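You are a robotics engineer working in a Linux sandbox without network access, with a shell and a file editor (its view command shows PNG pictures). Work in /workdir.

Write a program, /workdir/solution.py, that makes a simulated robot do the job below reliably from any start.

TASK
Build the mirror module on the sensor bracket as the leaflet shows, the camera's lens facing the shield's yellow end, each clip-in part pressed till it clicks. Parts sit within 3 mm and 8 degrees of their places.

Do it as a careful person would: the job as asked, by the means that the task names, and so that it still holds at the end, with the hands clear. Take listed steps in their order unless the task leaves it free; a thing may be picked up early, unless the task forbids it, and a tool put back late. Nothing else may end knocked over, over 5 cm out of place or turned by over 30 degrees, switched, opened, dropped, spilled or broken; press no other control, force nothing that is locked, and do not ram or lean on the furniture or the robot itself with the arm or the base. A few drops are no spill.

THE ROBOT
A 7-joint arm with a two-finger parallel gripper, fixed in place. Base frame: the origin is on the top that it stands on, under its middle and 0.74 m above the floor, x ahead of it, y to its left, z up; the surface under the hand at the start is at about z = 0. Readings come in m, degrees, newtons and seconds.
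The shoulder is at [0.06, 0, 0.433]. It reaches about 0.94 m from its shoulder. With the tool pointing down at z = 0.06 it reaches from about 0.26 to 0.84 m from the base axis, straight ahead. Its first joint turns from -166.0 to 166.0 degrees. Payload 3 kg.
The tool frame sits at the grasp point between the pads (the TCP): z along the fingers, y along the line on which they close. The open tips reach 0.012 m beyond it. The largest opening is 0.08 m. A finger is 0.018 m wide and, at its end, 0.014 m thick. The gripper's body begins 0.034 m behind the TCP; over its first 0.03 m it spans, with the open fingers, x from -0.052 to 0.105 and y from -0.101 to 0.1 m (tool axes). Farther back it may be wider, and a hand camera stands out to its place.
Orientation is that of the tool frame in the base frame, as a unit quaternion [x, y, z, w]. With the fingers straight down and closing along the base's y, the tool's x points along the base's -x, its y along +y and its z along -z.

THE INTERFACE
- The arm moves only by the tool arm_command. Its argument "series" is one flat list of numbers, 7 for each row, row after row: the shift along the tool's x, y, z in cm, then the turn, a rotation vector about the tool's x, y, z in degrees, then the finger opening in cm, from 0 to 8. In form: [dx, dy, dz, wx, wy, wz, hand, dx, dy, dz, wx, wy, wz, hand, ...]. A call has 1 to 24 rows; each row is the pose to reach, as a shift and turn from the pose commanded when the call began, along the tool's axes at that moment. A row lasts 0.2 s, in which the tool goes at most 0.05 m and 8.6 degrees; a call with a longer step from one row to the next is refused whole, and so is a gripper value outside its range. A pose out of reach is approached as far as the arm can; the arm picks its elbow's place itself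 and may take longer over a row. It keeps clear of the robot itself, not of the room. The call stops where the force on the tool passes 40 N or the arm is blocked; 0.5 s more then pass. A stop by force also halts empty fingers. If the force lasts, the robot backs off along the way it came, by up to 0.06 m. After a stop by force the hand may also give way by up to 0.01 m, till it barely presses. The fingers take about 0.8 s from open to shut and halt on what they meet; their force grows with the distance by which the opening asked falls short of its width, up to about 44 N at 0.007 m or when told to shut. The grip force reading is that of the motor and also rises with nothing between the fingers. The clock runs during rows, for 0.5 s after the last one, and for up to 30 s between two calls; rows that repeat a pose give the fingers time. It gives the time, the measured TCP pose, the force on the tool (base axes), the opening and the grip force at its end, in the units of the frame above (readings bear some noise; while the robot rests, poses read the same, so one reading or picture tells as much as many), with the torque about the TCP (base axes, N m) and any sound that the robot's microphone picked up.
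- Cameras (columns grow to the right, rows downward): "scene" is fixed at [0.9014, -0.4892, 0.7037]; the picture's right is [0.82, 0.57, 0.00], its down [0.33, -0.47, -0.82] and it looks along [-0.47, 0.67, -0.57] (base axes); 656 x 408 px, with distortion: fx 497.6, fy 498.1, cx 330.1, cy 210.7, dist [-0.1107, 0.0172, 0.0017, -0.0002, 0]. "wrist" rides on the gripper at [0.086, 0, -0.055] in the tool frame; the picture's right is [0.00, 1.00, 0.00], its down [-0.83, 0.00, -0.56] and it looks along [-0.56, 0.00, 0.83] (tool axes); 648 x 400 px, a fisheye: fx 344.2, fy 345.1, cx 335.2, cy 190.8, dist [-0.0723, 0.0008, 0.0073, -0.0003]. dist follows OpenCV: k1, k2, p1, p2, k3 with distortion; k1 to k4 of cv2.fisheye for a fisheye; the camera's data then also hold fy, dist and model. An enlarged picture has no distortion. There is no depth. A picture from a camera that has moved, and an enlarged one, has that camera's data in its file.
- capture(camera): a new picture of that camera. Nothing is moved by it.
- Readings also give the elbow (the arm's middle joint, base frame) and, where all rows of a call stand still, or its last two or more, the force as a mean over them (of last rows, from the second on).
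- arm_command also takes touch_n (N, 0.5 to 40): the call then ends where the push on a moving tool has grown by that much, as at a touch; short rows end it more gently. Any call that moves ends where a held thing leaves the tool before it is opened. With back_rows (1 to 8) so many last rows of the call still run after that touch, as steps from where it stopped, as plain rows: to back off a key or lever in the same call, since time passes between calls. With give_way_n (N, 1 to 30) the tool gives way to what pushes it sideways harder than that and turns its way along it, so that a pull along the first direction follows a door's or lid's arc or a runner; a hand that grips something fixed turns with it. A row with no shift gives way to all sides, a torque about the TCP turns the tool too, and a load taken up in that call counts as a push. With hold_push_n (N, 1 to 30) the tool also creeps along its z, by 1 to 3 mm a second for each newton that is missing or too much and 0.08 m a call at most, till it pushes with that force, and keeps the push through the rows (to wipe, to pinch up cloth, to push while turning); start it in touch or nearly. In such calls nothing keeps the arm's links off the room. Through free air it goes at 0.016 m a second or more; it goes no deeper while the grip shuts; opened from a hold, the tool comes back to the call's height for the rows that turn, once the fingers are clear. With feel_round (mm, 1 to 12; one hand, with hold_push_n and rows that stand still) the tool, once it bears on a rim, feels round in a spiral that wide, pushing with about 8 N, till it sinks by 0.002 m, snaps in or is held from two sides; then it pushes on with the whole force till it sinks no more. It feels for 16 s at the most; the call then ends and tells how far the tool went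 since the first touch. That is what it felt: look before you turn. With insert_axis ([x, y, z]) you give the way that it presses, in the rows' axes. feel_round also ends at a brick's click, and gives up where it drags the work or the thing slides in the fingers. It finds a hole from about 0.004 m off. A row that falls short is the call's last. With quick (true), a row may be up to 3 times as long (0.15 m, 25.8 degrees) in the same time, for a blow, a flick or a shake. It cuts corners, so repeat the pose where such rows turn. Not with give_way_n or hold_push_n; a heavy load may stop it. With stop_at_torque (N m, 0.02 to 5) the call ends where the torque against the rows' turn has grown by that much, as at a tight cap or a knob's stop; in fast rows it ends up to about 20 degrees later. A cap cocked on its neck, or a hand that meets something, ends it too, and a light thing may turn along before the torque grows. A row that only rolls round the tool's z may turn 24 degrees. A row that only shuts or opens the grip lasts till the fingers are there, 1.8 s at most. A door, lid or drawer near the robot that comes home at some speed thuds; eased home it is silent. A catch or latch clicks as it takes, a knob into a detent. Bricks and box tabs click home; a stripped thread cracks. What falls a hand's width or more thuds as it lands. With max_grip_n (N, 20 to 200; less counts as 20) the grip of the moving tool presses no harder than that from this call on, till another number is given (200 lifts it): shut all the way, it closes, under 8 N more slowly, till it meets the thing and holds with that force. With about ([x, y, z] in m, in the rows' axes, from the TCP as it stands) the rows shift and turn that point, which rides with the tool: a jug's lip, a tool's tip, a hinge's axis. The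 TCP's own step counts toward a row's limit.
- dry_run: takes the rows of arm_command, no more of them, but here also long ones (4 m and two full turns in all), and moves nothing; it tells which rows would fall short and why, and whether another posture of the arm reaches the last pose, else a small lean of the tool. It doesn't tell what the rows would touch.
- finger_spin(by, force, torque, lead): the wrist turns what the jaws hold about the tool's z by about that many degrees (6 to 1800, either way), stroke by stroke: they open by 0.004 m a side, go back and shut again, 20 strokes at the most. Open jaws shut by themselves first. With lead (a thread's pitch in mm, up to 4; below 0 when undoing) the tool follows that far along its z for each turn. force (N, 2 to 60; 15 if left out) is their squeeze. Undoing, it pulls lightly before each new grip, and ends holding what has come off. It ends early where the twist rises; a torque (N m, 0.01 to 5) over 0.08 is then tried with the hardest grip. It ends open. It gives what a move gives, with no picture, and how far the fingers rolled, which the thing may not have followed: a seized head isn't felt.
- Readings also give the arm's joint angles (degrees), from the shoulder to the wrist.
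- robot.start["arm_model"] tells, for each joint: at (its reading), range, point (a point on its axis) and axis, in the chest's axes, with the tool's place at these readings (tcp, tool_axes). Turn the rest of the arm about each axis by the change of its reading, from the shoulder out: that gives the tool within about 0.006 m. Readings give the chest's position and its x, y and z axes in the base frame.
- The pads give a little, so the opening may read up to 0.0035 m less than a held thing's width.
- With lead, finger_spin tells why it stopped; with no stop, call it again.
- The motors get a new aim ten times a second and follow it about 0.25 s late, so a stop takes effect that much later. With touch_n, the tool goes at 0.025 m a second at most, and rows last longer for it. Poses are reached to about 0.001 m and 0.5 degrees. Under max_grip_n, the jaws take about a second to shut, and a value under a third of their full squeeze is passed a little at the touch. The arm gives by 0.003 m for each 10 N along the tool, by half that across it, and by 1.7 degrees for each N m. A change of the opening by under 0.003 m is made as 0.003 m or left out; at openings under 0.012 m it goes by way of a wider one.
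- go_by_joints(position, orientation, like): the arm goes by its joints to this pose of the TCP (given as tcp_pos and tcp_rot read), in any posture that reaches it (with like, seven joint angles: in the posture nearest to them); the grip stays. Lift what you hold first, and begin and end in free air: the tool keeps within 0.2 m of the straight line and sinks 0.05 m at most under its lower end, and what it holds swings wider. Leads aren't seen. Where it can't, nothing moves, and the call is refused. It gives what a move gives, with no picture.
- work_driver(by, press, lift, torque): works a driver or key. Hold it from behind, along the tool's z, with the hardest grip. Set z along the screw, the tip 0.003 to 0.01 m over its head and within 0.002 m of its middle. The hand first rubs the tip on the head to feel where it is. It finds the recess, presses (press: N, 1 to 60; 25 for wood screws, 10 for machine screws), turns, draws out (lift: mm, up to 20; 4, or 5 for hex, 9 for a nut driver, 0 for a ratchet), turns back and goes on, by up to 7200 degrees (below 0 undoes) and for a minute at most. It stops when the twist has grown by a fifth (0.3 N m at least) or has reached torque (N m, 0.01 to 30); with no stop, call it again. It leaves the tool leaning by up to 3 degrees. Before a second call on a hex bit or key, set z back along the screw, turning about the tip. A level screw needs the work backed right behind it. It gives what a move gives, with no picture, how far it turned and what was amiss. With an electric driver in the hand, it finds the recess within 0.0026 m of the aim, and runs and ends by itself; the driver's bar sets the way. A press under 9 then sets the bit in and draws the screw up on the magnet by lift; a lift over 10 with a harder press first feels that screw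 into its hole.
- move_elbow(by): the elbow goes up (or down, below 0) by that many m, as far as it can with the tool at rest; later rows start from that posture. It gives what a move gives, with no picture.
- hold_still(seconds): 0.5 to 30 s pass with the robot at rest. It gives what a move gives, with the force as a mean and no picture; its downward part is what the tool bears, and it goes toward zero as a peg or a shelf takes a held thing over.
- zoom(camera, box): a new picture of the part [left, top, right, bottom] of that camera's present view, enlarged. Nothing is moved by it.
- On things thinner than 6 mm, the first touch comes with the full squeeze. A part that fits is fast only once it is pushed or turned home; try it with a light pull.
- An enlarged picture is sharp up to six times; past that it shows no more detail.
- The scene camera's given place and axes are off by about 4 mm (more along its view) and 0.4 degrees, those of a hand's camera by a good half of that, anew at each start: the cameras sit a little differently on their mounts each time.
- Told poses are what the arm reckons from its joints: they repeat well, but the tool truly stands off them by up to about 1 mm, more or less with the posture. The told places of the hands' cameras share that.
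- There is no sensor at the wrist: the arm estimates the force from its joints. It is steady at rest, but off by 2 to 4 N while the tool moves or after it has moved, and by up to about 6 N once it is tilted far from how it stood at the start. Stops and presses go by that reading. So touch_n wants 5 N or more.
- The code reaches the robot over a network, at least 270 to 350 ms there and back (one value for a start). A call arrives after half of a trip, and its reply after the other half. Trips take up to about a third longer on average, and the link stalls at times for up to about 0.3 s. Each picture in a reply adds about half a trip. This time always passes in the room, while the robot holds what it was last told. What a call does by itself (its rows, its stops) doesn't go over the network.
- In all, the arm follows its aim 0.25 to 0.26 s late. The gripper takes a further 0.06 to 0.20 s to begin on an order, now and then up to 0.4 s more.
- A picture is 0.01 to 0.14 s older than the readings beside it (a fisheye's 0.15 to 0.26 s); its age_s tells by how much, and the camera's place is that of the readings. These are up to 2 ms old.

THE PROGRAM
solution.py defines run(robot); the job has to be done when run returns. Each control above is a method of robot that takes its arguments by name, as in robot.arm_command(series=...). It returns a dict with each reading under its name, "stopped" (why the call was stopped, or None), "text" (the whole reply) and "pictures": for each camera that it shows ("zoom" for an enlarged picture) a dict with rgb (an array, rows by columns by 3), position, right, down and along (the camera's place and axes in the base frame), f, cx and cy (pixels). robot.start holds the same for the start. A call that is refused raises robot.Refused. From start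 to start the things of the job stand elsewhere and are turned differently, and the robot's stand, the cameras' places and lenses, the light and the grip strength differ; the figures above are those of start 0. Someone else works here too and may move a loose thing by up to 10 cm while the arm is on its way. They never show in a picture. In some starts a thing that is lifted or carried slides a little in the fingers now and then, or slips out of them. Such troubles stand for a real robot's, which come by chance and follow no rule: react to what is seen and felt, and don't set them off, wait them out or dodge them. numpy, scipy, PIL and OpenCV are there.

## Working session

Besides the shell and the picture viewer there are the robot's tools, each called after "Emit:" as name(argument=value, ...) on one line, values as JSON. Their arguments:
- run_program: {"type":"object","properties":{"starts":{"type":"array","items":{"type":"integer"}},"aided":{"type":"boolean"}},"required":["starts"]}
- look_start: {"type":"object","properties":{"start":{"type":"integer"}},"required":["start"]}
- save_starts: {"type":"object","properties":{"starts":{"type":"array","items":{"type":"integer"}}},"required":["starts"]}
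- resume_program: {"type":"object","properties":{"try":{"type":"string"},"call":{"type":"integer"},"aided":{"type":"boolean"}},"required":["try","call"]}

Start 0 reads:
t: 0.0
tcp_pos: [0.2707, 0.4523, 0.292]
tcp_rot: [0.001, 1.0, -0.001, -0.001]
contact_force: [0.0, 0.0, 0.0]
torque: [0.0, 0.0, 0.0]
grip_width: 0.08
gripper_force: 0.0
joint angles: [64.3, 3.8, 0.7, 136.7, -0.1, 39.6, 65.1]
elbow: [0.1041, 0.093, 0.743]
chest position: [0.0001, -0.0001, 0.433]
chest axes: [[1.0, -0.0004, 0.0], [0.0004, 1.0, 0.0], [0.0, 0.0, 1.0]]
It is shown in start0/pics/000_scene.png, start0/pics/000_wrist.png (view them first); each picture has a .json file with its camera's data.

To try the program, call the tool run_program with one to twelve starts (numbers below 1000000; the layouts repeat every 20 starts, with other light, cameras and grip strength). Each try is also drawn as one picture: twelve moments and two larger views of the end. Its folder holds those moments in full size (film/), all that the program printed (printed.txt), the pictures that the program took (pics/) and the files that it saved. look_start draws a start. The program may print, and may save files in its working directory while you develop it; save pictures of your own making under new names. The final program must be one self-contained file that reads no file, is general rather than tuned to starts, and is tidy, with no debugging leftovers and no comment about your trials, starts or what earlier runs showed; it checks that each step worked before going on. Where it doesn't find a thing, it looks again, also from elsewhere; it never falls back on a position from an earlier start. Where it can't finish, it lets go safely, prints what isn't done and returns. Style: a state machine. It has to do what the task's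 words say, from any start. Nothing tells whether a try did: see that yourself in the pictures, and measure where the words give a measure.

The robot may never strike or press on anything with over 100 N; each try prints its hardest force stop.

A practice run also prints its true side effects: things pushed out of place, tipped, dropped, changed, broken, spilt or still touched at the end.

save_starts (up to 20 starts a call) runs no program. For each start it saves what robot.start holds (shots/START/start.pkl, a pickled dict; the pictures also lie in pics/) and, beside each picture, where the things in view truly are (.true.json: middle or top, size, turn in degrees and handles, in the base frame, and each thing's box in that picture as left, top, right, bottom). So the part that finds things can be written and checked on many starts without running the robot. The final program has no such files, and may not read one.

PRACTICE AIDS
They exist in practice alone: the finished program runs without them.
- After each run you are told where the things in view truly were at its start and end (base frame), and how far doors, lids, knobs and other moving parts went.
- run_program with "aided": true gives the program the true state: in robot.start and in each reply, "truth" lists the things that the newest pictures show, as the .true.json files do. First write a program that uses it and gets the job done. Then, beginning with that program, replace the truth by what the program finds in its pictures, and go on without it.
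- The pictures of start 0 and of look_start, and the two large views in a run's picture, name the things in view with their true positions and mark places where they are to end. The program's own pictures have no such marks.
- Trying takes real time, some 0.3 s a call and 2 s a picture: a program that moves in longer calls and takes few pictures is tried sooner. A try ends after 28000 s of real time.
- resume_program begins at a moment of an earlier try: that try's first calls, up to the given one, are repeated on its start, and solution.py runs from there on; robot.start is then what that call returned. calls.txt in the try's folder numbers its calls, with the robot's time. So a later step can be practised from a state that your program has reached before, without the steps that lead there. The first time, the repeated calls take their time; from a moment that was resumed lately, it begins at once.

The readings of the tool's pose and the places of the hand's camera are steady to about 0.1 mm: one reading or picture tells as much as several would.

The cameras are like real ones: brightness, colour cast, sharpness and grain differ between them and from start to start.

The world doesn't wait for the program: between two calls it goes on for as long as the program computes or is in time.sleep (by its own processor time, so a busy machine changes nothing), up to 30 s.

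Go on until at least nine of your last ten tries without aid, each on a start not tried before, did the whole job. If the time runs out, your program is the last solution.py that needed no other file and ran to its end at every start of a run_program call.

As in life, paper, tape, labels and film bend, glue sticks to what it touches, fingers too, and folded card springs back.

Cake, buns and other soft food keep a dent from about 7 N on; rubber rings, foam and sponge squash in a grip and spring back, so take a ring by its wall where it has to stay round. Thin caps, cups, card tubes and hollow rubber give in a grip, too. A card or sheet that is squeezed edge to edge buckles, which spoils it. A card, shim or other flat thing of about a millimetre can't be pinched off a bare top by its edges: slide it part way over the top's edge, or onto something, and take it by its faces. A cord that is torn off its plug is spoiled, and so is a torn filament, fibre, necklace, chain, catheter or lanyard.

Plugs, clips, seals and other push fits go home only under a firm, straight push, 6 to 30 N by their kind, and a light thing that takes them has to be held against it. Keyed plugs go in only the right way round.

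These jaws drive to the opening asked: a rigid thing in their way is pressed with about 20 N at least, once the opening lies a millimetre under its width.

```bash
cd /workdir; ls -laR . | head -50; cat start0/pics/*.json; nproc; free -g; python3 -c "import cv2, scipy, numpy; print(cv2.__version__, scipy.__version__, numpy.__version__)"
```

```text
.:
total 16
drwxr-xr-x  4 agent agent 4096 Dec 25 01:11 .
drwxr-xr-x 22 root  root  4096 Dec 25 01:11 ..
drwxr-xr-x  2 agent agent 4096 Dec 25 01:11 pics
drwxr-xr-x  3 agent agent 4096 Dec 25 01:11 start0

./pics:
total 8
drwxr-xr-x 2 agent agent 4096 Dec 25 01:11 .
drwxr-xr-x 4 agent agent 4096 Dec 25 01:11 ..

./start0:
total 12
drwxr-xr-x 3 agent agent 4096 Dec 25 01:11 .
drwxr-xr-x 4 agent agent 4096 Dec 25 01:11 ..
drwxr-xr-x 2 agent agent 4096 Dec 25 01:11 pics

./start0/pics:
total 776
drwxr-xr-x 2 agent agent   4096 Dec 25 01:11 .
drwxr-xr-x 3 agent agent   4096 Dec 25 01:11 ..
-rw-r--r-- 1 agent agent    277 Jan  1  1970 000_scene.json
-rw-r--r-- 1 agent agent 367583 Jan  1  1970 000_scene.png
-rw-r--r-- 1 agent agent    271 Jan  1  1970 000_wrist.json
-rw-r--r-- 1 agent agent 406615 Jan  1  1970 000_wrist.png
{"position": [0.9014, -0.4892, 0.7037], "right": [0.8183, 0.5748, 0.0], "down": [0.3284, -0.4676, -0.8207], "along": [-0.4717, 0.6715, -0.5714], "f": 497.6, "cx": 330.1, "cy": 210.7, "fy": 498.1, "dist": [-0.1107, 0.0172, 0.0017, -0.0002, 0], "model": "radial", "age_s": 0.091}{"position": [0.186, 0.4526, 0.3467], "right": [0.002, 1.0, -0.0002], "down": [0.8268, -0.0015, 0.5626], "along": [0.5626, -0.0013, -0.8268], "f": 344.2, "cx": 335.2, "cy": 190.8, "fy": 345.1, "dist": [-0.0723, 0.0008, 0.0073, -0.0003], "model": "fisheye", "age_s": 0.21}2
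               total        used        free      shared  buff/cache   available
Mem:               3           0           3           0           0           3
Swap:              0           0           0
4.12.0 1.16.1 2.3.5
```

View /workdir/start0/pics/000_scene.png

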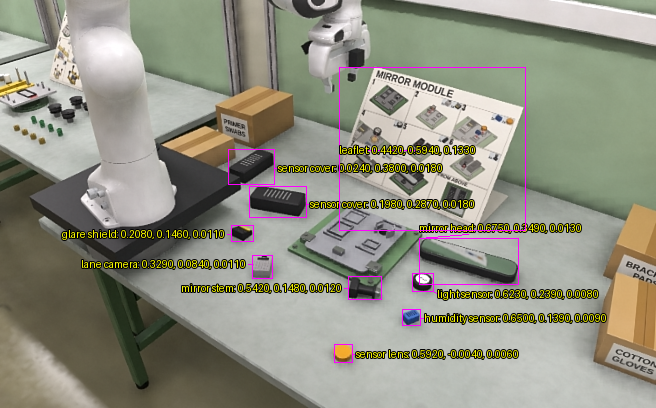

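View /workdir/start0/pics/000_wrist.png

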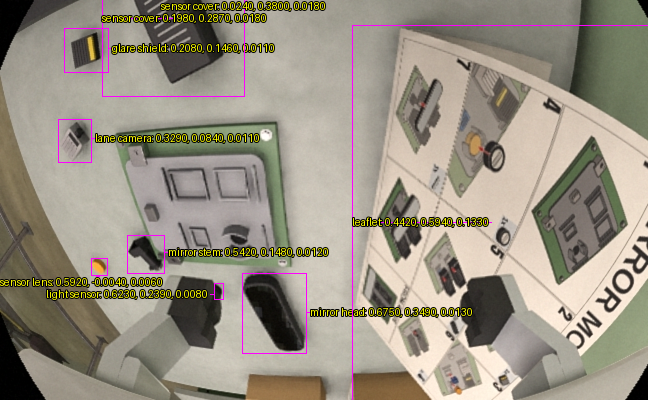

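Emit:
save_starts(starts=[0,1,2,3,4,5,6,7,8,9,10,11,12,13,14,15,16,17,18,19])

```text
shots/0: start.pkl, pics/000_scene.true.json, pics/000_wrist.true.json
shots/1: start.pkl, pics/000_scene.true.json, pics/000_wrist.true.json
shots/2: start.pkl, pics/000_scene.true.json, pics/000_wrist.true.json
shots/3: start.pkl, pics/000_scene.true.json, pics/000_wrist.true.json
shots/4: start.pkl, pics/000_scene.true.json, pics/000_wrist.true.json
shots/5: start.pkl, pics/000_scene.true.json, pics/000_wrist.true.json
shots/6: start.pkl, pics/000_scene.true.json, pics/000_wrist.true.json
shots/7: start.pkl, pics/000_scene.true.json, pics/000_wrist.true.json
shots/8: start.pkl, pics/000_scene.true.json, pics/000_wrist.true.json
shots/9: start.pkl, pics/000_scene.true.json, pics/000_wrist.true.json
shots/10: start.pkl, pics/000_scene.true.json, pics/000_wrist.true.json
shots/11: start.pkl, pics/000_scene.true.json, pics/000_wrist.true.json
shots/12: start.pkl, pics/000_scene.true.json, pics/000_wrist.true.json
shots/13: start.pkl, pics/000_scene.true.json, pics/000_wrist.true.json
shots/14: start.pkl, pics/000_scene.true.json, pics/000_wrist.true.json
shots/15: start.pkl, pics/000_scene.true.json, pics/000_wrist.true.json
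shots/16: start.pkl, pics/000_scene.true.json, pics/000_wrist.true.json
shots/17: start.pkl, pics/000_scene.true.json, pics/000_wrist.true.json
shots/18: start.pkl, pics/000_scene.true.json, pics/000_wrist.true.json
shots/19: start.pkl, pics/000_scene.true.json, pics/000_wrist.true.json
```

```bash
cd /workdir; ls -R shots/0; cat shots/0/pics/*true.json; python3 -c "
import pickle
d=pickle.load(open('shots/0/start.pkl','rb'))
for k,v in d.items():
    if k=='pictures':
        for c,p in v.items():
            print(c,{a:(b if a!='rgb' else b.shape) for a,b in p.items()})
    else: print(k,v)
"
```

```text
shots/0:
pics
start.pkl

shots/0/pics:
000_scene.json
000_scene.png
000_scene.true.json
000_wrist.json
000_wrist.png
000_wrist.true.json
{"time_s": 0.0, "things": [{"name": "sensor lens", "centre": [0.592, -0.004, 0.006], "size": [0.032, 0.032, 0.012], "yaw": 158.0, "tilt": 0, "foot_top_z": [0.0, 0.012], "box": [334, 344, 352, 362]}, {"name": "glare shield", "centre": [0.208, 0.146, 0.011], "size": [0.036, 0.032, 0.022], "yaw": -179.0, "tilt": 0, "foot_top_z": [0.0, 0.022], "box": [231, 225, 253, 241]}, {"name": "lane camera", "centre": [0.329, 0.084, 0.011], "size": [0.036, 0.05, 0.022], "yaw": 33.0, "tilt": 0, "foot_top_z": [0.0, 0.022], "box": [252, 255, 272, 278]}, {"name": "light sensor", "centre": [0.623, 0.239, 0.008], "size": [0.04, 0.04, 0.016], "yaw": -10.0, "tilt": 0, "foot_top_z": [0.0, 0.016], "box": [412, 273, 433, 291]}, {"name": "humidity sensor", "centre": [0.65, 0.139, 0.009], "size": [0.028, 0.018, 0.017], "yaw": -119.0, "tilt": 0, "foot_top_z": [0.0, 0.017], "box": [402, 309, 420, 325]}, {"name": "sensor cover", "centre": [0.198, 0.287, 0.018], "size": [0.056, 0.13, 0.036], "yaw": -71.0, "tilt": 0, "foot_top_z": [0.0, 0.036], "box": [249, 186, 306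, 217]}, {"name": "sensor cover", "centre": [0.024, 0.38, 0.018], "size": [0.056, 0.13, 0.036], "yaw": 3.0, "tilt": 0, "foot_top_z": [0.0, 0.036], "box": [228, 149, 274, 184]}, {"name": "mirror stem", "centre": [0.542, 0.148, 0.012], "size": [0.034, 0.026, 0.061], "yaw": 114.0, "tilt": 93, "foot_top_z": [-0.002, 0.026], "box": [348, 276, 381, 299]}, {"name": "mirror head", "centre": [0.675, 0.349, 0.013], "size": [0.21, 0.056, 0.026], "yaw": -170.0, "tilt": 0, "foot_top_z": [0.0, 0.026], "box": [419, 238, 518, 284]}, {"name": "leaflet", "centre": [0.442, 0.594, 0.133], "size": [0.42, 0.193, 0.265], "yaw": -4.0, "tilt": 0, "foot_top_z": [0.0, 0.265], "box": [339, 67, 525, 230]}]}{"time_s": 0.0, "things": [{"name": "sensor lens", "centre": [0.592, -0.004, 0.006], "size": [0.032, 0.032, 0.012], "yaw": 158.0, "tilt": 0, "foot_top_z": [0.0, 0.012], "box": [91, 258, 107, 275]}, {"name": "glare shield", "centre": [0.208, 0.146, 0.011], "size": [0.036, 0.032, 0.022], "yaw": -179.0, "tilt": 0, "foot_top_z": [0.0, 0.022], "box": [64, 28, 108, 72]}, {"name": "lane camera", "centre": [0.329, 0.084, 0.011], "size": [0.036, 0.05, 0.022], "yaw": 33.0, "tilt": 0, "foot_top_z": [0.0, 0.022], "box": [58, 119, 91, 162]}, {"name": "light sensor", "centre": [0.623, 0.239, 0.008], "size": [0.04, 0.04, 0.016], "yaw": -10.0, "tilt": 0, "foot_top_z": [0.0, 0.016], "box": [214, 283, 223, 299]}, {"name": "humidity sensor", "centre": [0.65, 0.139, 0.009], "size": [0.028, 0.018, 0.017], "yaw": -119.0, "tilt": 0, "foot_top_z": [0.0, 0.017]}, {"name": "sensor cover", "centre": [0.198, 0.287, 0.018], "size": [0.056, 0.13, 0.036], "yaw": -71.0, "tilt": 0, "foot_top_z": [0.0, 0.036], "box": [102, -60, 244, 96]}, {"name": "sensor cover", "centre": [0.024, 0.38, 0.018], "size": [0.056, 0.13, 0.036], "yaw":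 3.0, "tilt": 0, "foot_top_z": [0.0, 0.036], "box": [161, -171, 331, -92]}, {"name": "mirror stem", "centre": [0.542, 0.148, 0.012], "size": [0.034, 0.026, 0.061], "yaw": 114.0, "tilt": 93, "foot_top_z": [-0.002, 0.026], "box": [127, 235, 164, 273]}, {"name": "mirror head", "centre": [0.675, 0.349, 0.013], "size": [0.21, 0.056, 0.026], "yaw": -170.0, "tilt": 0, "foot_top_z": [0.0, 0.026], "box": [242, 273, 306, 353]}, {"name": "leaflet", "centre": [0.442, 0.594, 0.133], "size": [0.42, 0.193, 0.265], "yaw": -4.0, "tilt": 0, "foot_top_z": [0.0, 0.265], "box": [352, 25, 688, 425]}]}stopped None
text t: 0.0
tcp_pos: [0.2707, 0.4523, 0.292]
tcp_rot: [0.001, 1.0, -0.001, -0.001]
contact_force: [0.0, 0.0, 0.0]
torque: [0.0, 0.0, 0.0]
grip_width: 0.08
gripper_force: 0.0
joint angles: [64.3, 3.8, 0.7, 136.7, -0.1, 39.6, 65.1]
elbow: [0.1041, 0.093, 0.743]
chest position: [0.0001, -0.0001, 0.433]
chest axes: [[1.0, -0.0004, 0.0], [0.0004, 1.0, 0.0], [0.0, 0.0, 1.0]]
t 0.0
tcp_pos [0.2707, 0.4523, 0.292]
tcp_rot [0.001, 1.0, -0.001, -0.001]
contact_force [0.0, 0.0, 0.0]
torque [0.0, 0.0, 0.0]
grip_width 0.08
gripper_force 0.0
joint angles [64.3, 3.8, 0.7, 136.7, -0.1, 39.6, 65.1]
elbow [0.1041, 0.093, 0.743]
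chest position [0.0001, -0.0001, 0.433]
chest axes [[1.0, -0.0004, 0.0], [0.0004, 1.0, 0.0], [0.0, 0.0, 1.0]]
scene {'position': array([ 0.9014, -0.4892,  0.7037]), 'right': array([0.8183, 0.5748, 0.    ]), 'down': array([ 0.3284, -0.4676, -0.8207]), 'along': array([-0.4717,  0.6715, -0.5714]), 'f': 497.6, 'cx': 330.1, 'cy': 210.7, 'fy': 498.1, 'dist': array([-0.1107,  0.0172,  0.0017, -0.0002,  0.    ]), 'model': 'radial', 'age_s': 0.091, 'rgb': (408, 656, 3)}
wrist {'position': array([0.186 , 0.4526, 0.3467]), 'right': array([ 2.e-03,  1.e+00, -2.e-04]), 'down': array([ 0.8268, -0.0015,  0.5626]), 'along': array([ 0.5626, -0.0013, -0.8268]), 'f': 344.2, 'cx': 335.2, 'cy': 190.8, 'fy': 345.1, 'dist': array([-0.0723,  0.0008,  0.0073, -0.0003]), 'model': 'fisheye', 'age_s': 0.21, 'rgb': (400, 648, 3)}
arm_model {'at': [64.28, 3.79, 0.75, 136.66, -0.05, 39.64, 65.14], 'range': [[-164.0, 164.0], [-99.0, 99.0], [-164.0, 164.0], [6.0, 174.0], [-164.0, 164.0], [-33.0, 179.0], [-209.0, 119.0]], 'point': [[0.06, 0.0, 0.0], [0.06, 0.0, 0.0], [0.0691, 0.0188, 0.3153], [0.1038, 0.0935, 0.3099], [0.2337, 0.3729, 0.0663], [0.2337, 0.3729, 0.0663], [0.2707, 0.4525, -0.0408]], 'axis': [[0.0, 0.0, 1.0], [-0.9009, 0.4339, 0.0], [0.0287, 0.0596, 0.9978], [-0.9065, 0.4222, 0.0009], [0.2682, 0.5775, -0.7711], [-0.9068, 0.4216, 0.0003], [-0.001, -0.0013, -1.0]], 'slides': [False, False, False, False, False, False, False], 'tcp': [0.2706, 0.4524, -0.1408], 'tool_axes': [[-1.0, 0.0013, 0.001], [0.0013, 1.0, -0.0013], [-0.001, -0.0013, -1.0]]}
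```

```bash
cd /workdir; cat > mont.py <<'E'
import pickle, numpy as np, cv2, json
for g in range(0,20,6):
    ims=[]
    for s in range(g,min(g+6,20)):
        d=pickle.load(open(f'shots/{s}/start.pkl','rb'))
        im=d['scene']['rgb'][...,::-1].copy()
        cv2.putText(im,str(s),(5,25),0,0.9,(0,0,255),2)
        ims.append(im)
    while len(ims)<6: ims.append(ims[0]*0)
    cv2.imwrite(f'pics/m{g}.png',np.vstack([np.hstack(ims[i:i+2]) for i in (0,2,4)]))
for s in range(20):
    d=pickle.load(open(f'shots/{s}/start.pkl','rb'))
    print(s,d['tcp_pos'],d['tcp_rot'],d['joint angles'],d['scene']['position'],d['chest position'])
    th={}
    for c in ('scene','wrist'):
        for t in json.load(open(f'shots/{s}/pics/000_{c}.true.json'))['things']:
            th[(t['name'],tuple(t['centre']))]=t
    if s<4:
      for k,t in th.items(): print('   ',t['name'],t['centre'],t['size'],t['yaw'],t['tilt'])
    else: print('   ',len(th))
E
python3 mont.py
```

```text
Traceback (most recent call last):
  File "/workdir/mont.py", line 6, in <module>
    im=d['scene']['rgb'][...,::-1].copy()
       ~^^^^^^^^^
KeyError: 'scene'
```

View /workdir/pics/m0.png

```text
The path /workdir/pics/m0.png does not exist. Please provide a valid path.
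```

```bash
cd /workdir; sed -i "s/d\['scene'\]/d['pictures']['scene']/g" mont.py; python3 mont.py
```

```text
0 [0.2707, 0.4523, 0.292] [0.001, 1.0, -0.001, -0.001] [64.3, 3.8, 0.7, 136.7, -0.1, 39.6, 65.1] [ 0.9014 -0.4892  0.7037] [0.0001, -0.0001, 0.433]
    sensor lens [0.592, -0.004, 0.006] [0.032, 0.032, 0.012] 158.0 0
    glare shield [0.208, 0.146, 0.011] [0.036, 0.032, 0.022] -179.0 0
    lane camera [0.329, 0.084, 0.011] [0.036, 0.05, 0.022] 33.0 0
    light sensor [0.623, 0.239, 0.008] [0.04, 0.04, 0.016] -10.0 0
    humidity sensor [0.65, 0.139, 0.009] [0.028, 0.018, 0.017] -119.0 0
    sensor cover [0.198, 0.287, 0.018] [0.056, 0.13, 0.036] -71.0 0
    sensor cover [0.024, 0.38, 0.018] [0.056, 0.13, 0.036] 3.0 0
    mirror stem [0.542, 0.148, 0.012] [0.034, 0.026, 0.061] 114.0 93
    mirror head [0.675, 0.349, 0.013] [0.21, 0.056, 0.026] -170.0 0
    leaflet [0.442, 0.594, 0.133] [0.42, 0.193, 0.265] -4.0 0
1 [0.4242, 0.0642, 0.3518] [0.0, 1.0, 0.0, 0.0] [8.6, -25.0, 1.4, 157.0, 0.8, 48.0, 9.4] [ 0.6309 -0.8584  0.8552] [0.0, -0.0002, 0.433]
    sensor lens [0.6, -0.231, 0.006] [0.032, 0.032, 0.012] -44.0 0
    glare shield [0.467, -0.325, 0.011] [0.036, 0.032, 0.022] -113.0 0
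    lane camera [0.284, -0.095, 0.011] [0.036, 0.05, 0.022] 2.0 0
    light sensor [0.655, -0.406, 0.008] [0.04, 0.04, 0.016] 114.0 0
    humidity sensor [0.524, -0.407, 0.009] [0.028, 0.018, 0.017] 56.0 0
    sensor cover [0.329, 0.034, 0.018] [0.056, 0.13, 0.036] -43.0 0
    sensor cover [0.211, 0.177, 0.018] [0.056, 0.13, 0.036] -124.0 0
    mirror stem [0.669, -0.202, 0.012] [0.034, 0.026, 0.061] -114.0 93
    mirror head [0.627, -0.515, 0.013] [0.21, 0.056, 0.026] 133.0 0
    leaflet [0.732, 0.016, 0.133] [0.42, 0.193, 0.265] -36.0 0
2 [0.3949, 0.1519, 0.3544] [0.0, 1.0, 0.0, 0.0] [22.9, -25.8, 1.6, 157.1, 0.9, 48.6, 23.7] [ 0.1931 -0.7206  0.9164] [0.0001, 0.0, 0.4332]
    sensor lens [0.643, -0.516, 0.006] [0.032, 0.032, 0.012] 90.0 0
    glare shield [0.309, -0.169, 0.011] [0.036, 0.032, 0.022] 13.0 0
    lane camera [0.339, 0.099, 0.011] [0.036, 0.05, 0.022] 9.0 0
    light sensor [0.659, -0.139, 0.008] [0.04, 0.04, 0.016] -48.0 0
    humidity sensor [0.782, -0.104, 0.009] [0.028, 0.018, 0.017] 46.0 0
    sensor cover [0.225, 0.014, 0.018] [0.056, 0.13, 0.036] -56.0 0
    sensor cover [0.226, 0.267, 0.018] [0.056, 0.13, 0.036] -66.0 0
    mirror stem [0.582, -0.204, 0.012] [0.034, 0.026, 0.061] -83.0 93
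    mirror head [0.598, -0.399, 0.013] [0.21, 0.056, 0.026] 53.0 0
    leaflet [0.638, 0.172, 0.133] [0.42, 0.193, 0.265] -63.0 0
3 [0.4824, 0.0423, 0.3569] [0.0, 1.0, 0.0, 0.0] [4.0, -15.3, 1.7, 147.3, 0.6, 48.0, 5.3] [ 1.2573 -0.0305  1.2419] [0.0, 0.0001, 0.4327]
    sensor lens [0.598, 0.223, 0.006] [0.032, 0.032, 0.012] -17.0 0
    glare shield [0.276, 0.294, 0.011] [0.036, 0.032, 0.022] -80.0 0
    lane camera [0.274, 0.172, 0.011] [0.036, 0.05, 0.022] -18.0 0
    light sensor [0.375, 0.092, 0.008] [0.04, 0.04, 0.016] -28.0 0
    humidity sensor [0.871, 0.112, 0.009] [0.028, 0.018, 0.017] -113.0 0
    sensor cover [0.187, 0.254, 0.018] [0.056, 0.13, 0.036] 7.0 0
    sensor cover [0.127, 0.416, 0.018] [0.056, 0.13, 0.036] 168.0 0
    mirror stem [0.557, 0.052, 0.012] [0.034, 0.026, 0.061] -68.0 93
    mirror head [0.723, 0.356, 0.013] [0.21, 0.056, 0.026] -172.0 0
4 [0.2776, -0.4644, 0.2789] [0.0, 1.0, 0.0, 0.0] [-64.6, 7.3, -0.3, 134.4, 0.0, 38.3, -64.9] [ 0.4324 -1.013   0.7665] [0.0, -0.0, 0.4329]
    9
5 [0.4551, 0.183, 0.2646] [0.0, 1.0, 0.0, 0.0] [24.1, -1.9, 0.8, 149.5, 0.1, 32.4, 24.9] [ 1.1722 -0.5847  0.9538] [0.0, -0.0, 0.4332]
    10
6 [0.3765, 0.2834, 0.2578] [0.0, 1.0, 0.001, 0.002] [39.9, -2.5, 1.9, 151.7, 0.1, 30.6, 41.7] [ 1.2129 -0.0158  0.8132] [-0.0, -0.0, 0.4329]
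    10
7 [0.4848, 0.2791, 0.2659] [0.001, 1.0, 0.0, -0.001] [33.4, 8.3, -0.1, 135.5, 0.0, 36.3, 33.4] [ 0.9746 -0.2215  0.8571] [0.0001, 0.0, 0.4329]
    10
8 [0.4723, -0.0647, 0.3195] [0.0, 1.0, 0.0, 0.0] [6.3, -12.8, -15.6, 150.8, -5.1, 41.6, -5.1] [ 0.9977 -0.1375  0.786 ] [-0.0, 0.0002, 0.4331]
    9
9 [0.5116, -0.0974, 0.3197] [0.0, 1.0, 0.0, -0.001] [33.5, -7.2, -45.8, 142.6, -7.6, 42.8, -6.6] [ 1.4147 -0.466   0.8333] [-0.0001, -0.0, 0.4331]
    9
10 [0.5219, 0.1962, 0.2779] [0.001, 1.0, 0.0, 0.0] [21.6, 5.8, 1.5, 136.6, -0.3, 37.5, 23.3] [1.2156 0.2458 0.7058] [-0.0003, 0.0, 0.4329]
    10
11 [0.4807, 0.0646, 0.2912] [0.0, 1.0, 0.0, 0.0] [6.2, -7.2, 2.6, 150.5, 0.6, 36.7, 8.4] [ 1.3923 -0.7917  1.3967] [-0.0001, 0.0001, 0.433]
    9
12 [0.1541, -0.3706, 0.3061] [0.0, 1.0, 0.0, 0.0] [-75.1, -16.7, -0.7, 157.6, -0.2, 39.1, -75.6] [-0.1836 -0.991   0.7649] [-0.0001, -0.0, 0.4328]
    10
13 [0.3074, 0.3753, 0.3191] [0.0, 1.0, 0.0, 0.0] [52.7, -7.0, 3.9, 145.0, 0.7, 42.0, 56.1] [0.7179 0.9145 0.7946] [-0.0001, -0.0, 0.433]
    9
14 [0.102, -0.3659, 0.3354] [-0.002, 1.0, 0.0, -0.001] [-82.6, -23.3, -0.9, 158.4, -0.6, 45.0, -83.2] [-0.4046 -1.0779  0.7006] [0.0002, -0.0, 0.433]
    9
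15 [0.2516, -0.4714, 0.2542] [-0.001, 1.0, -0.001, 0.0] [-66.0, 9.8, -1.8, 135.7, 0.6, 34.5, -68.3] [1.1128 0.0349 0.8405] [0.0, -0.0001, 0.4331]
    11
16 [0.4846, 0.0194, 0.3291] [0.0, 1.0, 0.0, 0.0] [0.4, -12.2, 2.2, 148.9, 0.7, 43.2, 2.1] [-0.4869  1.7274  1.478 ] [-0.0002, 0.0001, 0.4329]
    10
17 [0.2468, 0.3364, 0.3141] [0.0, 1.0, 0.0, 0.0] [58.9, -17.4, 2.2, 156.8, 1.0, 40.5, 60.3] [0.7386 0.9712 1.2169] [0.0001, -0.0001, 0.4329]
    9
18 [0.438, 0.1717, 0.3597] [0.001, 1.0, 0.0, 0.0] [22.9, -17.3, 1.5, 148.8, 0.6, 48.5, 24.0] [ 0.599  -0.9832  0.849 ] [-0.0003, 0.0, 0.433]
    10
19 [0.4707, -0.118, 0.3127] [0.0, 1.0, 0.0, 0.001] [22.2, -12.5, -39.2, 149.2, -11.9, 41.1, -7.2] [ 1.22   -0.0018  0.6845] [0.0, -0.0, 0.433]
    9
```

View /workdir/pics/m0.png

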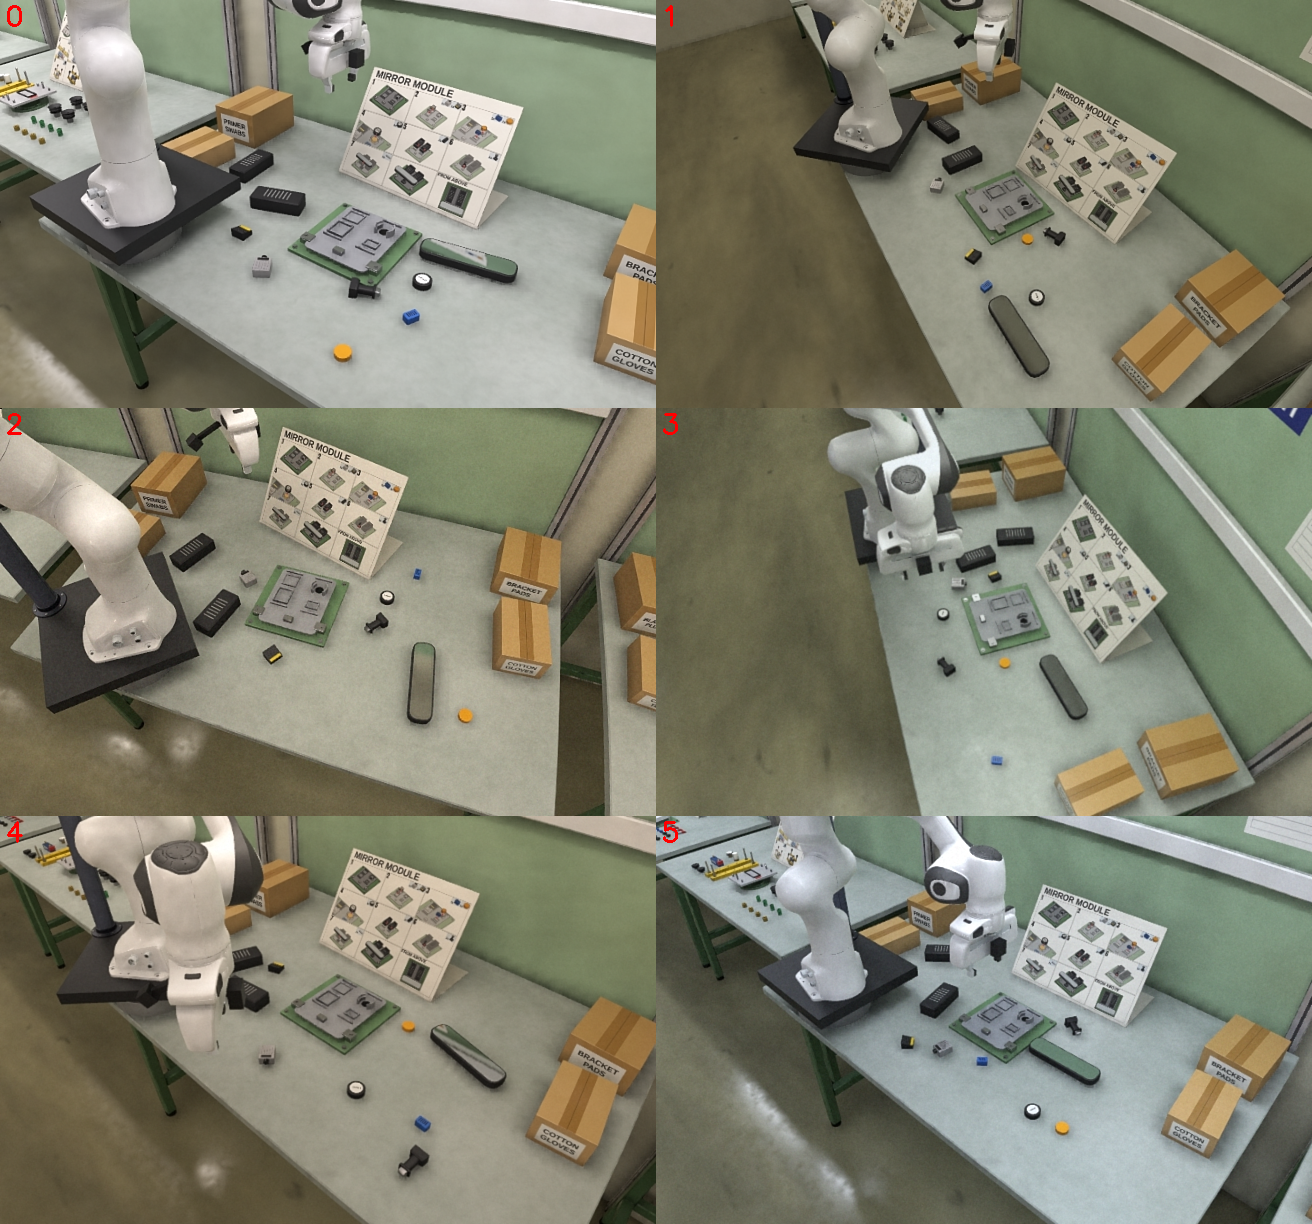

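View /workdir/pics/m6.png

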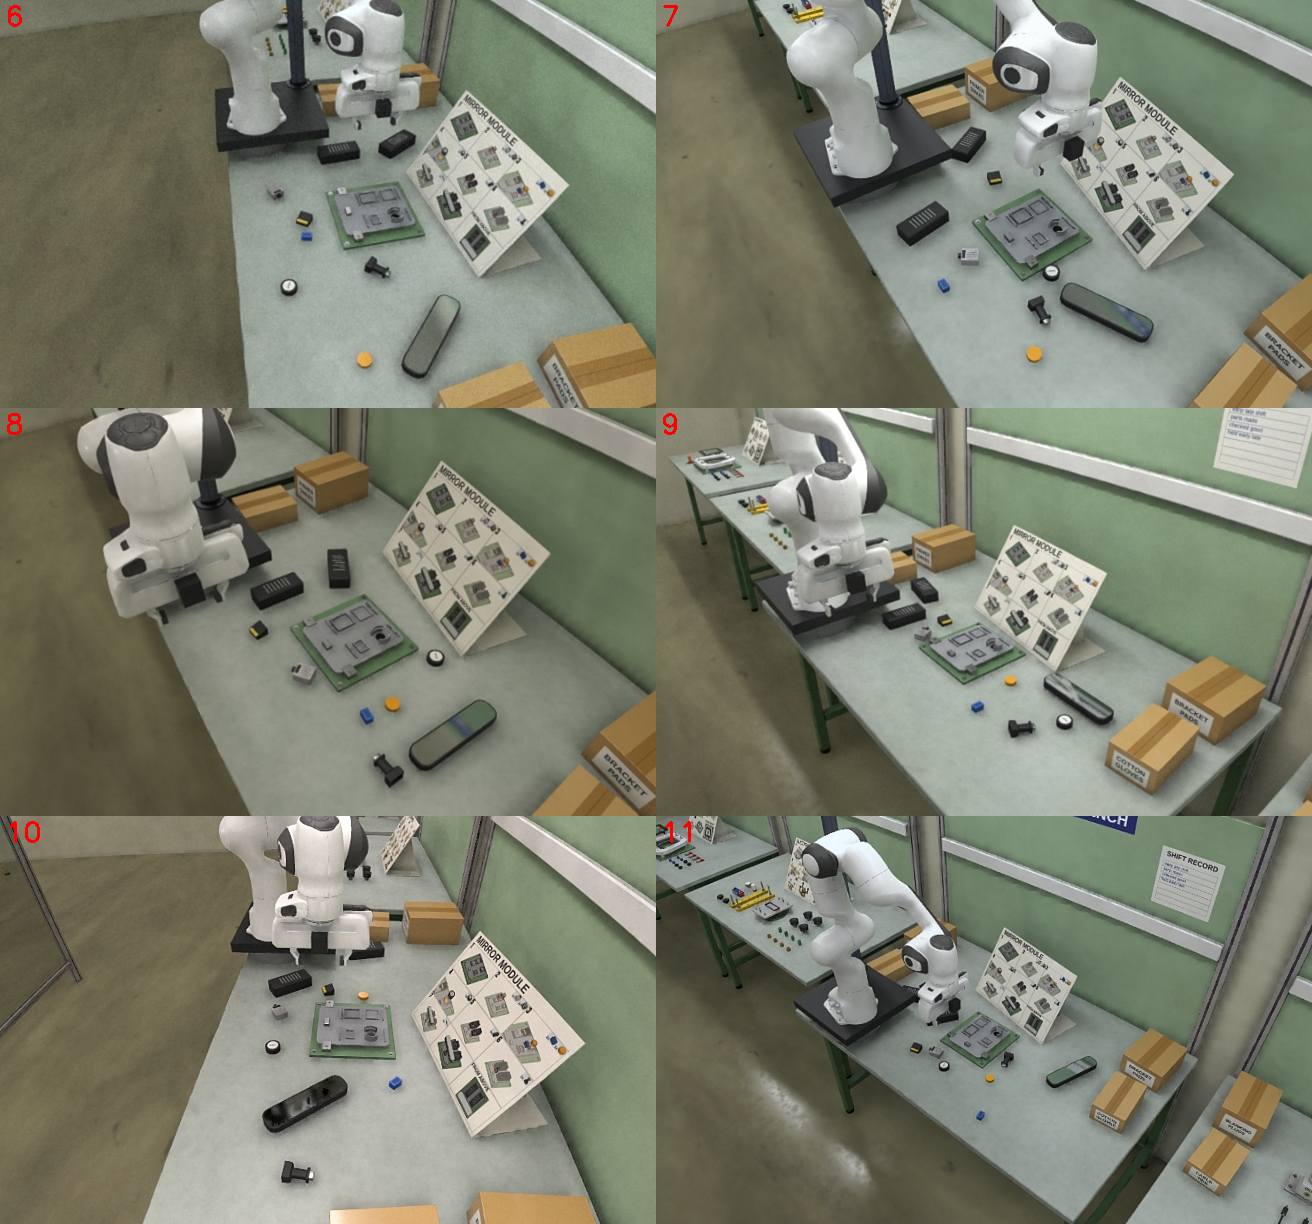

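View /workdir/pics/m12.png

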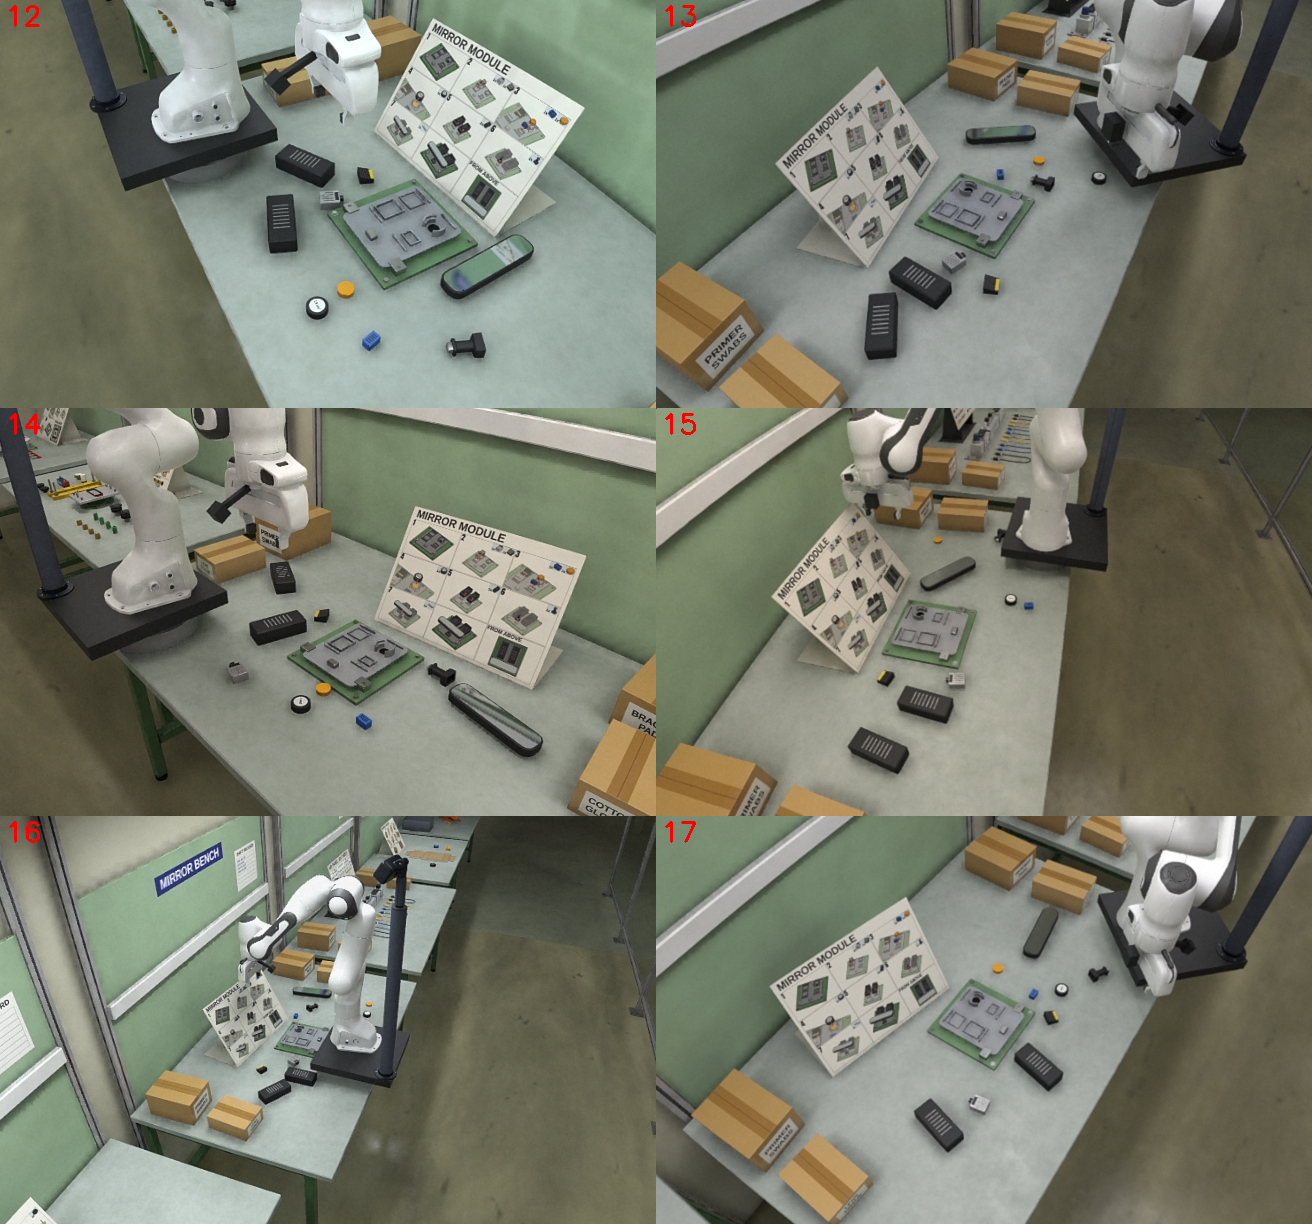

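```bash
cd /workdir; cat > solution.py <<'E'
import numpy as np
def run(robot):
    print(robot.start.get('truth'))
    for box in ([335,60,530,235],[360,75,440,125],[405,85,485,145],[440,100,520,155],[345,115,425,165],[385,125,465,175],[425,135,505,185],[335,145,415,195],[370,155,450,205],[415,165,495,225],[280,195,430,290]):
        r=robot.zoom(camera='scene',box=box)
        print(r['text'],{k:(v if k!='rgb' else v.shape) for k,v in r['pictures']['zoom'].items()})
E
```

```text
(no output)
```

Emit:
run_program(starts=[0], aided=true)

```text
start 0: the program ran to its end; ended at 6 s after 11 calls; force stops 0; side effects: none; picture: runs/002_start0/film.png
truly, at the start (base frame, m): sensor lens middle [0.592, -0.004, 0.006], turned 158.0 degrees; glare shield middle [0.208, 0.146, 0.011], turned -179.0 degrees; lane camera middle [0.329, 0.084, 0.011], turned 33.0 degrees; light sensor middle [0.623, 0.239, 0.008], turned -10.0 degrees; humidity sensor middle [0.65, 0.139, 0.009], turned -119.0 degrees; sensor cover middle [0.198, 0.287, 0.018], turned -71.0 degrees; sensor cover middle [0.024, 0.38, 0.018], turned 3.0 degrees; mirror stem middle [0.542, 0.148, 0.012], turned 114.0 degrees; mirror head middle [0.675, 0.349, 0.013], turned -170.0 degrees; leaflet middle [0.442, 0.594, 0.133], turned -4.0 degrees
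truly, at the end (base frame, m): sensor lens middle [0.592, -0.004, 0.006], turned 158.0 degrees; glare shield middle [0.208, 0.146, 0.011], turned -179.0 degrees; lane camera middle [0.329, 0.084, 0.011], turned 33.0 degrees; light sensor middle [0.623, 0.239, 0.008], turned -10.0 degrees; humidity sensor middle [0.65, 0.139, 0.009], turned -119.0 degrees; sensor cover middle [0.198, 0.287, 0.018], turned -71.0 degrees; sensor cover middle [0.024, 0.38, 0.018], turned 3.0 degrees; mirror stem middle [0.542, 0.148, 0.012], turned 114.0 degrees; mirror head middle [0.675, 0.349, 0.013], turned -170.0 degrees; leaflet middle [0.442, 0.594, 0.133], turned -4.0 degrees
294.4, 'cx': -444.1, 'cy': 848.4, 'age_s': 0.075, 'rgb': (412, 656, 3)}
7.19 times; it has an f, cx and cy of its own {'position': array([ 0.9014, -0.4892,  0.7037]), 'right': array([0.8183, 0.5748, 0.    ]), 'down': array([ 0.3284, -0.4676, -0.8207]), 'along': array([-0.4717,  0.6715, -0.5714]), 'f': 3575.7, 'cx': -768.2, 'cy': 814.8, 'age_s': 0.09, 'rgb': (412, 656, 3)}
8.10 times; it has an f, cx and cy of its own {'position': array([ 0.9014, -0.4892,  0.7037]), 'right': array([0.8183, 0.5748, 0.    ]), 'down': array([ 0.3284, -0.4676, -0.8207]), 'along': array([-0.4717,  0.6715, -0.5714]), 'f': 4032.9, 'cx': -120.8, 'cy': 782.0, 'age_s': 0.097, 'rgb': (412, 656, 3)}
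8.04 times; it has an f, cx and cy of its own {'position': array([ 0.9014, -0.4892,  0.7037]), 'right': array([0.8183, 0.5748, 0.    ]), 'down': array([ 0.3284, -0.4676, -0.8207]), 'along': array([-0.4717,  0.6715, -0.5714]), 'f': 4002.2, 'cx': -442.9, 'cy': 698.6, 'age_s': 0.085, 'rgb': (412, 656, 3)}
7.94 times; it has an f, cx and cy of its own {'position': array([ 0.9014, -0.4892,  0.7037]), 'right': array([0.8183, 0.5748, 0.    ]), 'down': array([ 0.3284, -0.4676, -0.8207]), 'along': array([-0.4717,  0.6715, -0.5714]), 'f': 3950.6, 'cx': -757.1, 'cy': 614.2, 'age_s': 0.096, 'rgb': (412, 656, 3)}
8.15 times; it has an f, cx and cy of its own {'position': array([ 0.9014, -0.4892,  0.7037]), 'right': array([0.8183, 0.5748, 0.    ]), 'down': array([ 0.3284, -0.4676, -0.8207]), 'along': array([-0.4717,  0.6715, -0.5714]), 'f': 4055.3, 'cx': -40.0, 'cy': 538.8, 'age_s': 0.084, 'rgb': (412, 656, 3)}
8.10 times; it has an f, cx and cy of its own {'position': array([ 0.9014, -0.4892,  0.7037]), 'right': array([0.8183, 0.5748, 0.    ]), 'down': array([ 0.3284, -0.4676, -0.8207]), 'along': array([-0.4717,  0.6715, -0.5714]), 'f': 4028.5, 'cx': -323.4, 'cy': 456.3, 'age_s': 0.071, 'rgb': (412, 656, 3)}
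6.77 times; it has an f, cx and cy of its own {'position': array([ 0.9014, -0.4892,  0.7037]), 'right': array([0.8183, 0.5748, 0.    ]), 'down': array([ 0.3284, -0.4676, -0.8207]), 'along': array([-0.4717,  0.6715, -0.5714]), 'f': 3366.6, 'cx': -526.0, 'cy': 314.0, 'age_s': 0.076, 'rgb': (412, 656, 3)}
4.31 times; it has an f, cx and cy of its own {'position': array([ 0.9014, -0.4892,  0.7037]), 'right': array([0.8183, 0.5748, 0.    ]), 'down': array([ 0.3284, -0.4676, -0.8207]), 'along': array([-0.4717,  0.6715, -0.5714]), 'f': 2144.1, 'cx': 219.5, 'cy': 68.2, 'age_s': 0.093, 'rgb': (412, 656, 3)}
```

```bash
cd /workdir; ls runs/002_start0 runs/002_start0/*/; cat runs/002_start0/calls.txt; head -c 1500 runs/002_start0/printed.txt; cd runs/002_start0/pics; python3 -c "
import cv2,glob,numpy as np
f=sorted(glob.glob('*zoom*.png'));print(f)
im=[cv2.imread(x) for x in f]
print([i.shape for i in im])
cv2.imwrite('/workdir/pics/z1.png',np.vstack([np.hstack(im[1:3]),np.hstack(im[3:5]),np.hstack(im[5:7])]))
cv2.imwrite('/workdir/pics/z2.png',np.vstack([np.hstack(im[7:9]),np.hstack(im[9:11])]))
"
```

```text
runs/002_start0:
calls.txt
film
film.png
pics
printed.txt
solution.py

runs/002_start0/film/:
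00_0s.png
01_0s.png
02_0s.png
03_5s.png
04_5s.png
05_5s.png
06_5s.png
07_5s.png
08_5s.png
09_6s.png
10_6s.png
11_6s.png

runs/002_start0/pics/:
000_scene.json
000_scene.png
000_wrist.json
000_wrist.png
001_zoom.json
001_zoom.png
002_zoom.json
002_zoom.png
003_zoom.json
003_zoom.png
004_zoom.json
004_zoom.png
005_zoom.json
005_zoom.png
006_zoom.json
006_zoom.png
007_zoom.json
007_zoom.png
008_zoom.json
008_zoom.png
009_zoom.json
009_zoom.png
010_zoom.json
010_zoom.png
011_zoom.json
011_zoom.png
1 0.2 s zoom
2 0.7 s zoom
3 1.2 s zoom
4 1.7 s zoom
5 2.2 s zoom
6 2.7 s zoom
7 3.3 s zoom
8 3.8 s zoom
9 4.3 s zoom
10 4.8 s zoom
11 5.4 s zoom
[{'name': 'sensor lens', 'centre': [0.592, -0.004, 0.006], 'size': [0.032, 0.032, 0.012], 'yaw': 158.0, 'tilt': 0, 'foot_top_z': [0.0, 0.012]}, {'name': 'glare shield', 'centre': [0.208, 0.146, 0.011], 'size': [0.036, 0.032, 0.022], 'yaw': -179.0, 'tilt': 0, 'foot_top_z': [0.0, 0.022]}, {'name': 'lane camera', 'centre': [0.329, 0.084, 0.011], 'size': [0.036, 0.05, 0.022], 'yaw': 33.0, 'tilt': 0, 'foot_top_z': [0.0, 0.022]}, {'name': 'light sensor', 'centre': [0.623, 0.239, 0.008], 'size': [0.04, 0.04, 0.016], 'yaw': -10.0, 'tilt': 0, 'foot_top_z': [0.0, 0.016]}, {'name': 'humidity sensor', 'centre': [0.65, 0.139, 0.009], 'size': [0.028, 0.018, 0.017], 'yaw': -119.0, 'tilt': 0, 'foot_top_z': [0.0, 0.017]}, {'name': 'sensor cover', 'centre': [0.198, 0.287, 0.018], 'size': [0.056, 0.13, 0.036], 'yaw': -71.0, 'tilt': 0, 'foot_top_z': [0.0, 0.036]}, {'name': 'sensor cover', 'centre': [0.024, 0.38, 0.018], 'size': [0.056, 0.13, 0.036], 'yaw': 3.0, 'tilt': 0, 'foot_top_z': [0.0, 0.036]}, {'name': 'mirror stem', 'centre': [0.542, 0.148, 0.012], 'size': [0.034, 0.026, 0.061], 'yaw': 114.0, 'tilt': 93, 'foot_top_z': [-0.002, 0.026]}, {'name': 'mirror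 head', 'centre': [0.675, 0.349, 0.013], 'size': [0.21, 0.056, 0.026], 'yaw': -170.0, 'tilt': 0, 'foot_top_z': [0.0, 0.026]}, {'name': 'leaflet', 'centre': [0.442, 0.594, 0.133], 'size': [0.42, 0.193, 0.265], 'yaw': -4.0, 'tilt': 0, 'foot_top_z': [0.0, 0.265]}]
2.29 times; it has an f, cx and cy of its own {'position': array([ 0.9014, -0.48['001_zoom.png', '002_zoom.png', '003_zoom.png', '004_zoom.png', '005_zoom.png', '006_zoom.png', '007_zoom.png', '008_zoom.png', '009_zoom.png', '010_zoom.png', '011_zoom.png']
[(412, 656, 3), (412, 656, 3), (412, 656, 3), (412, 656, 3), (412, 656, 3), (412, 656, 3), (412, 656, 3), (412, 656, 3), (412, 656, 3), (412, 656, 3), (412, 656, 3)]
```

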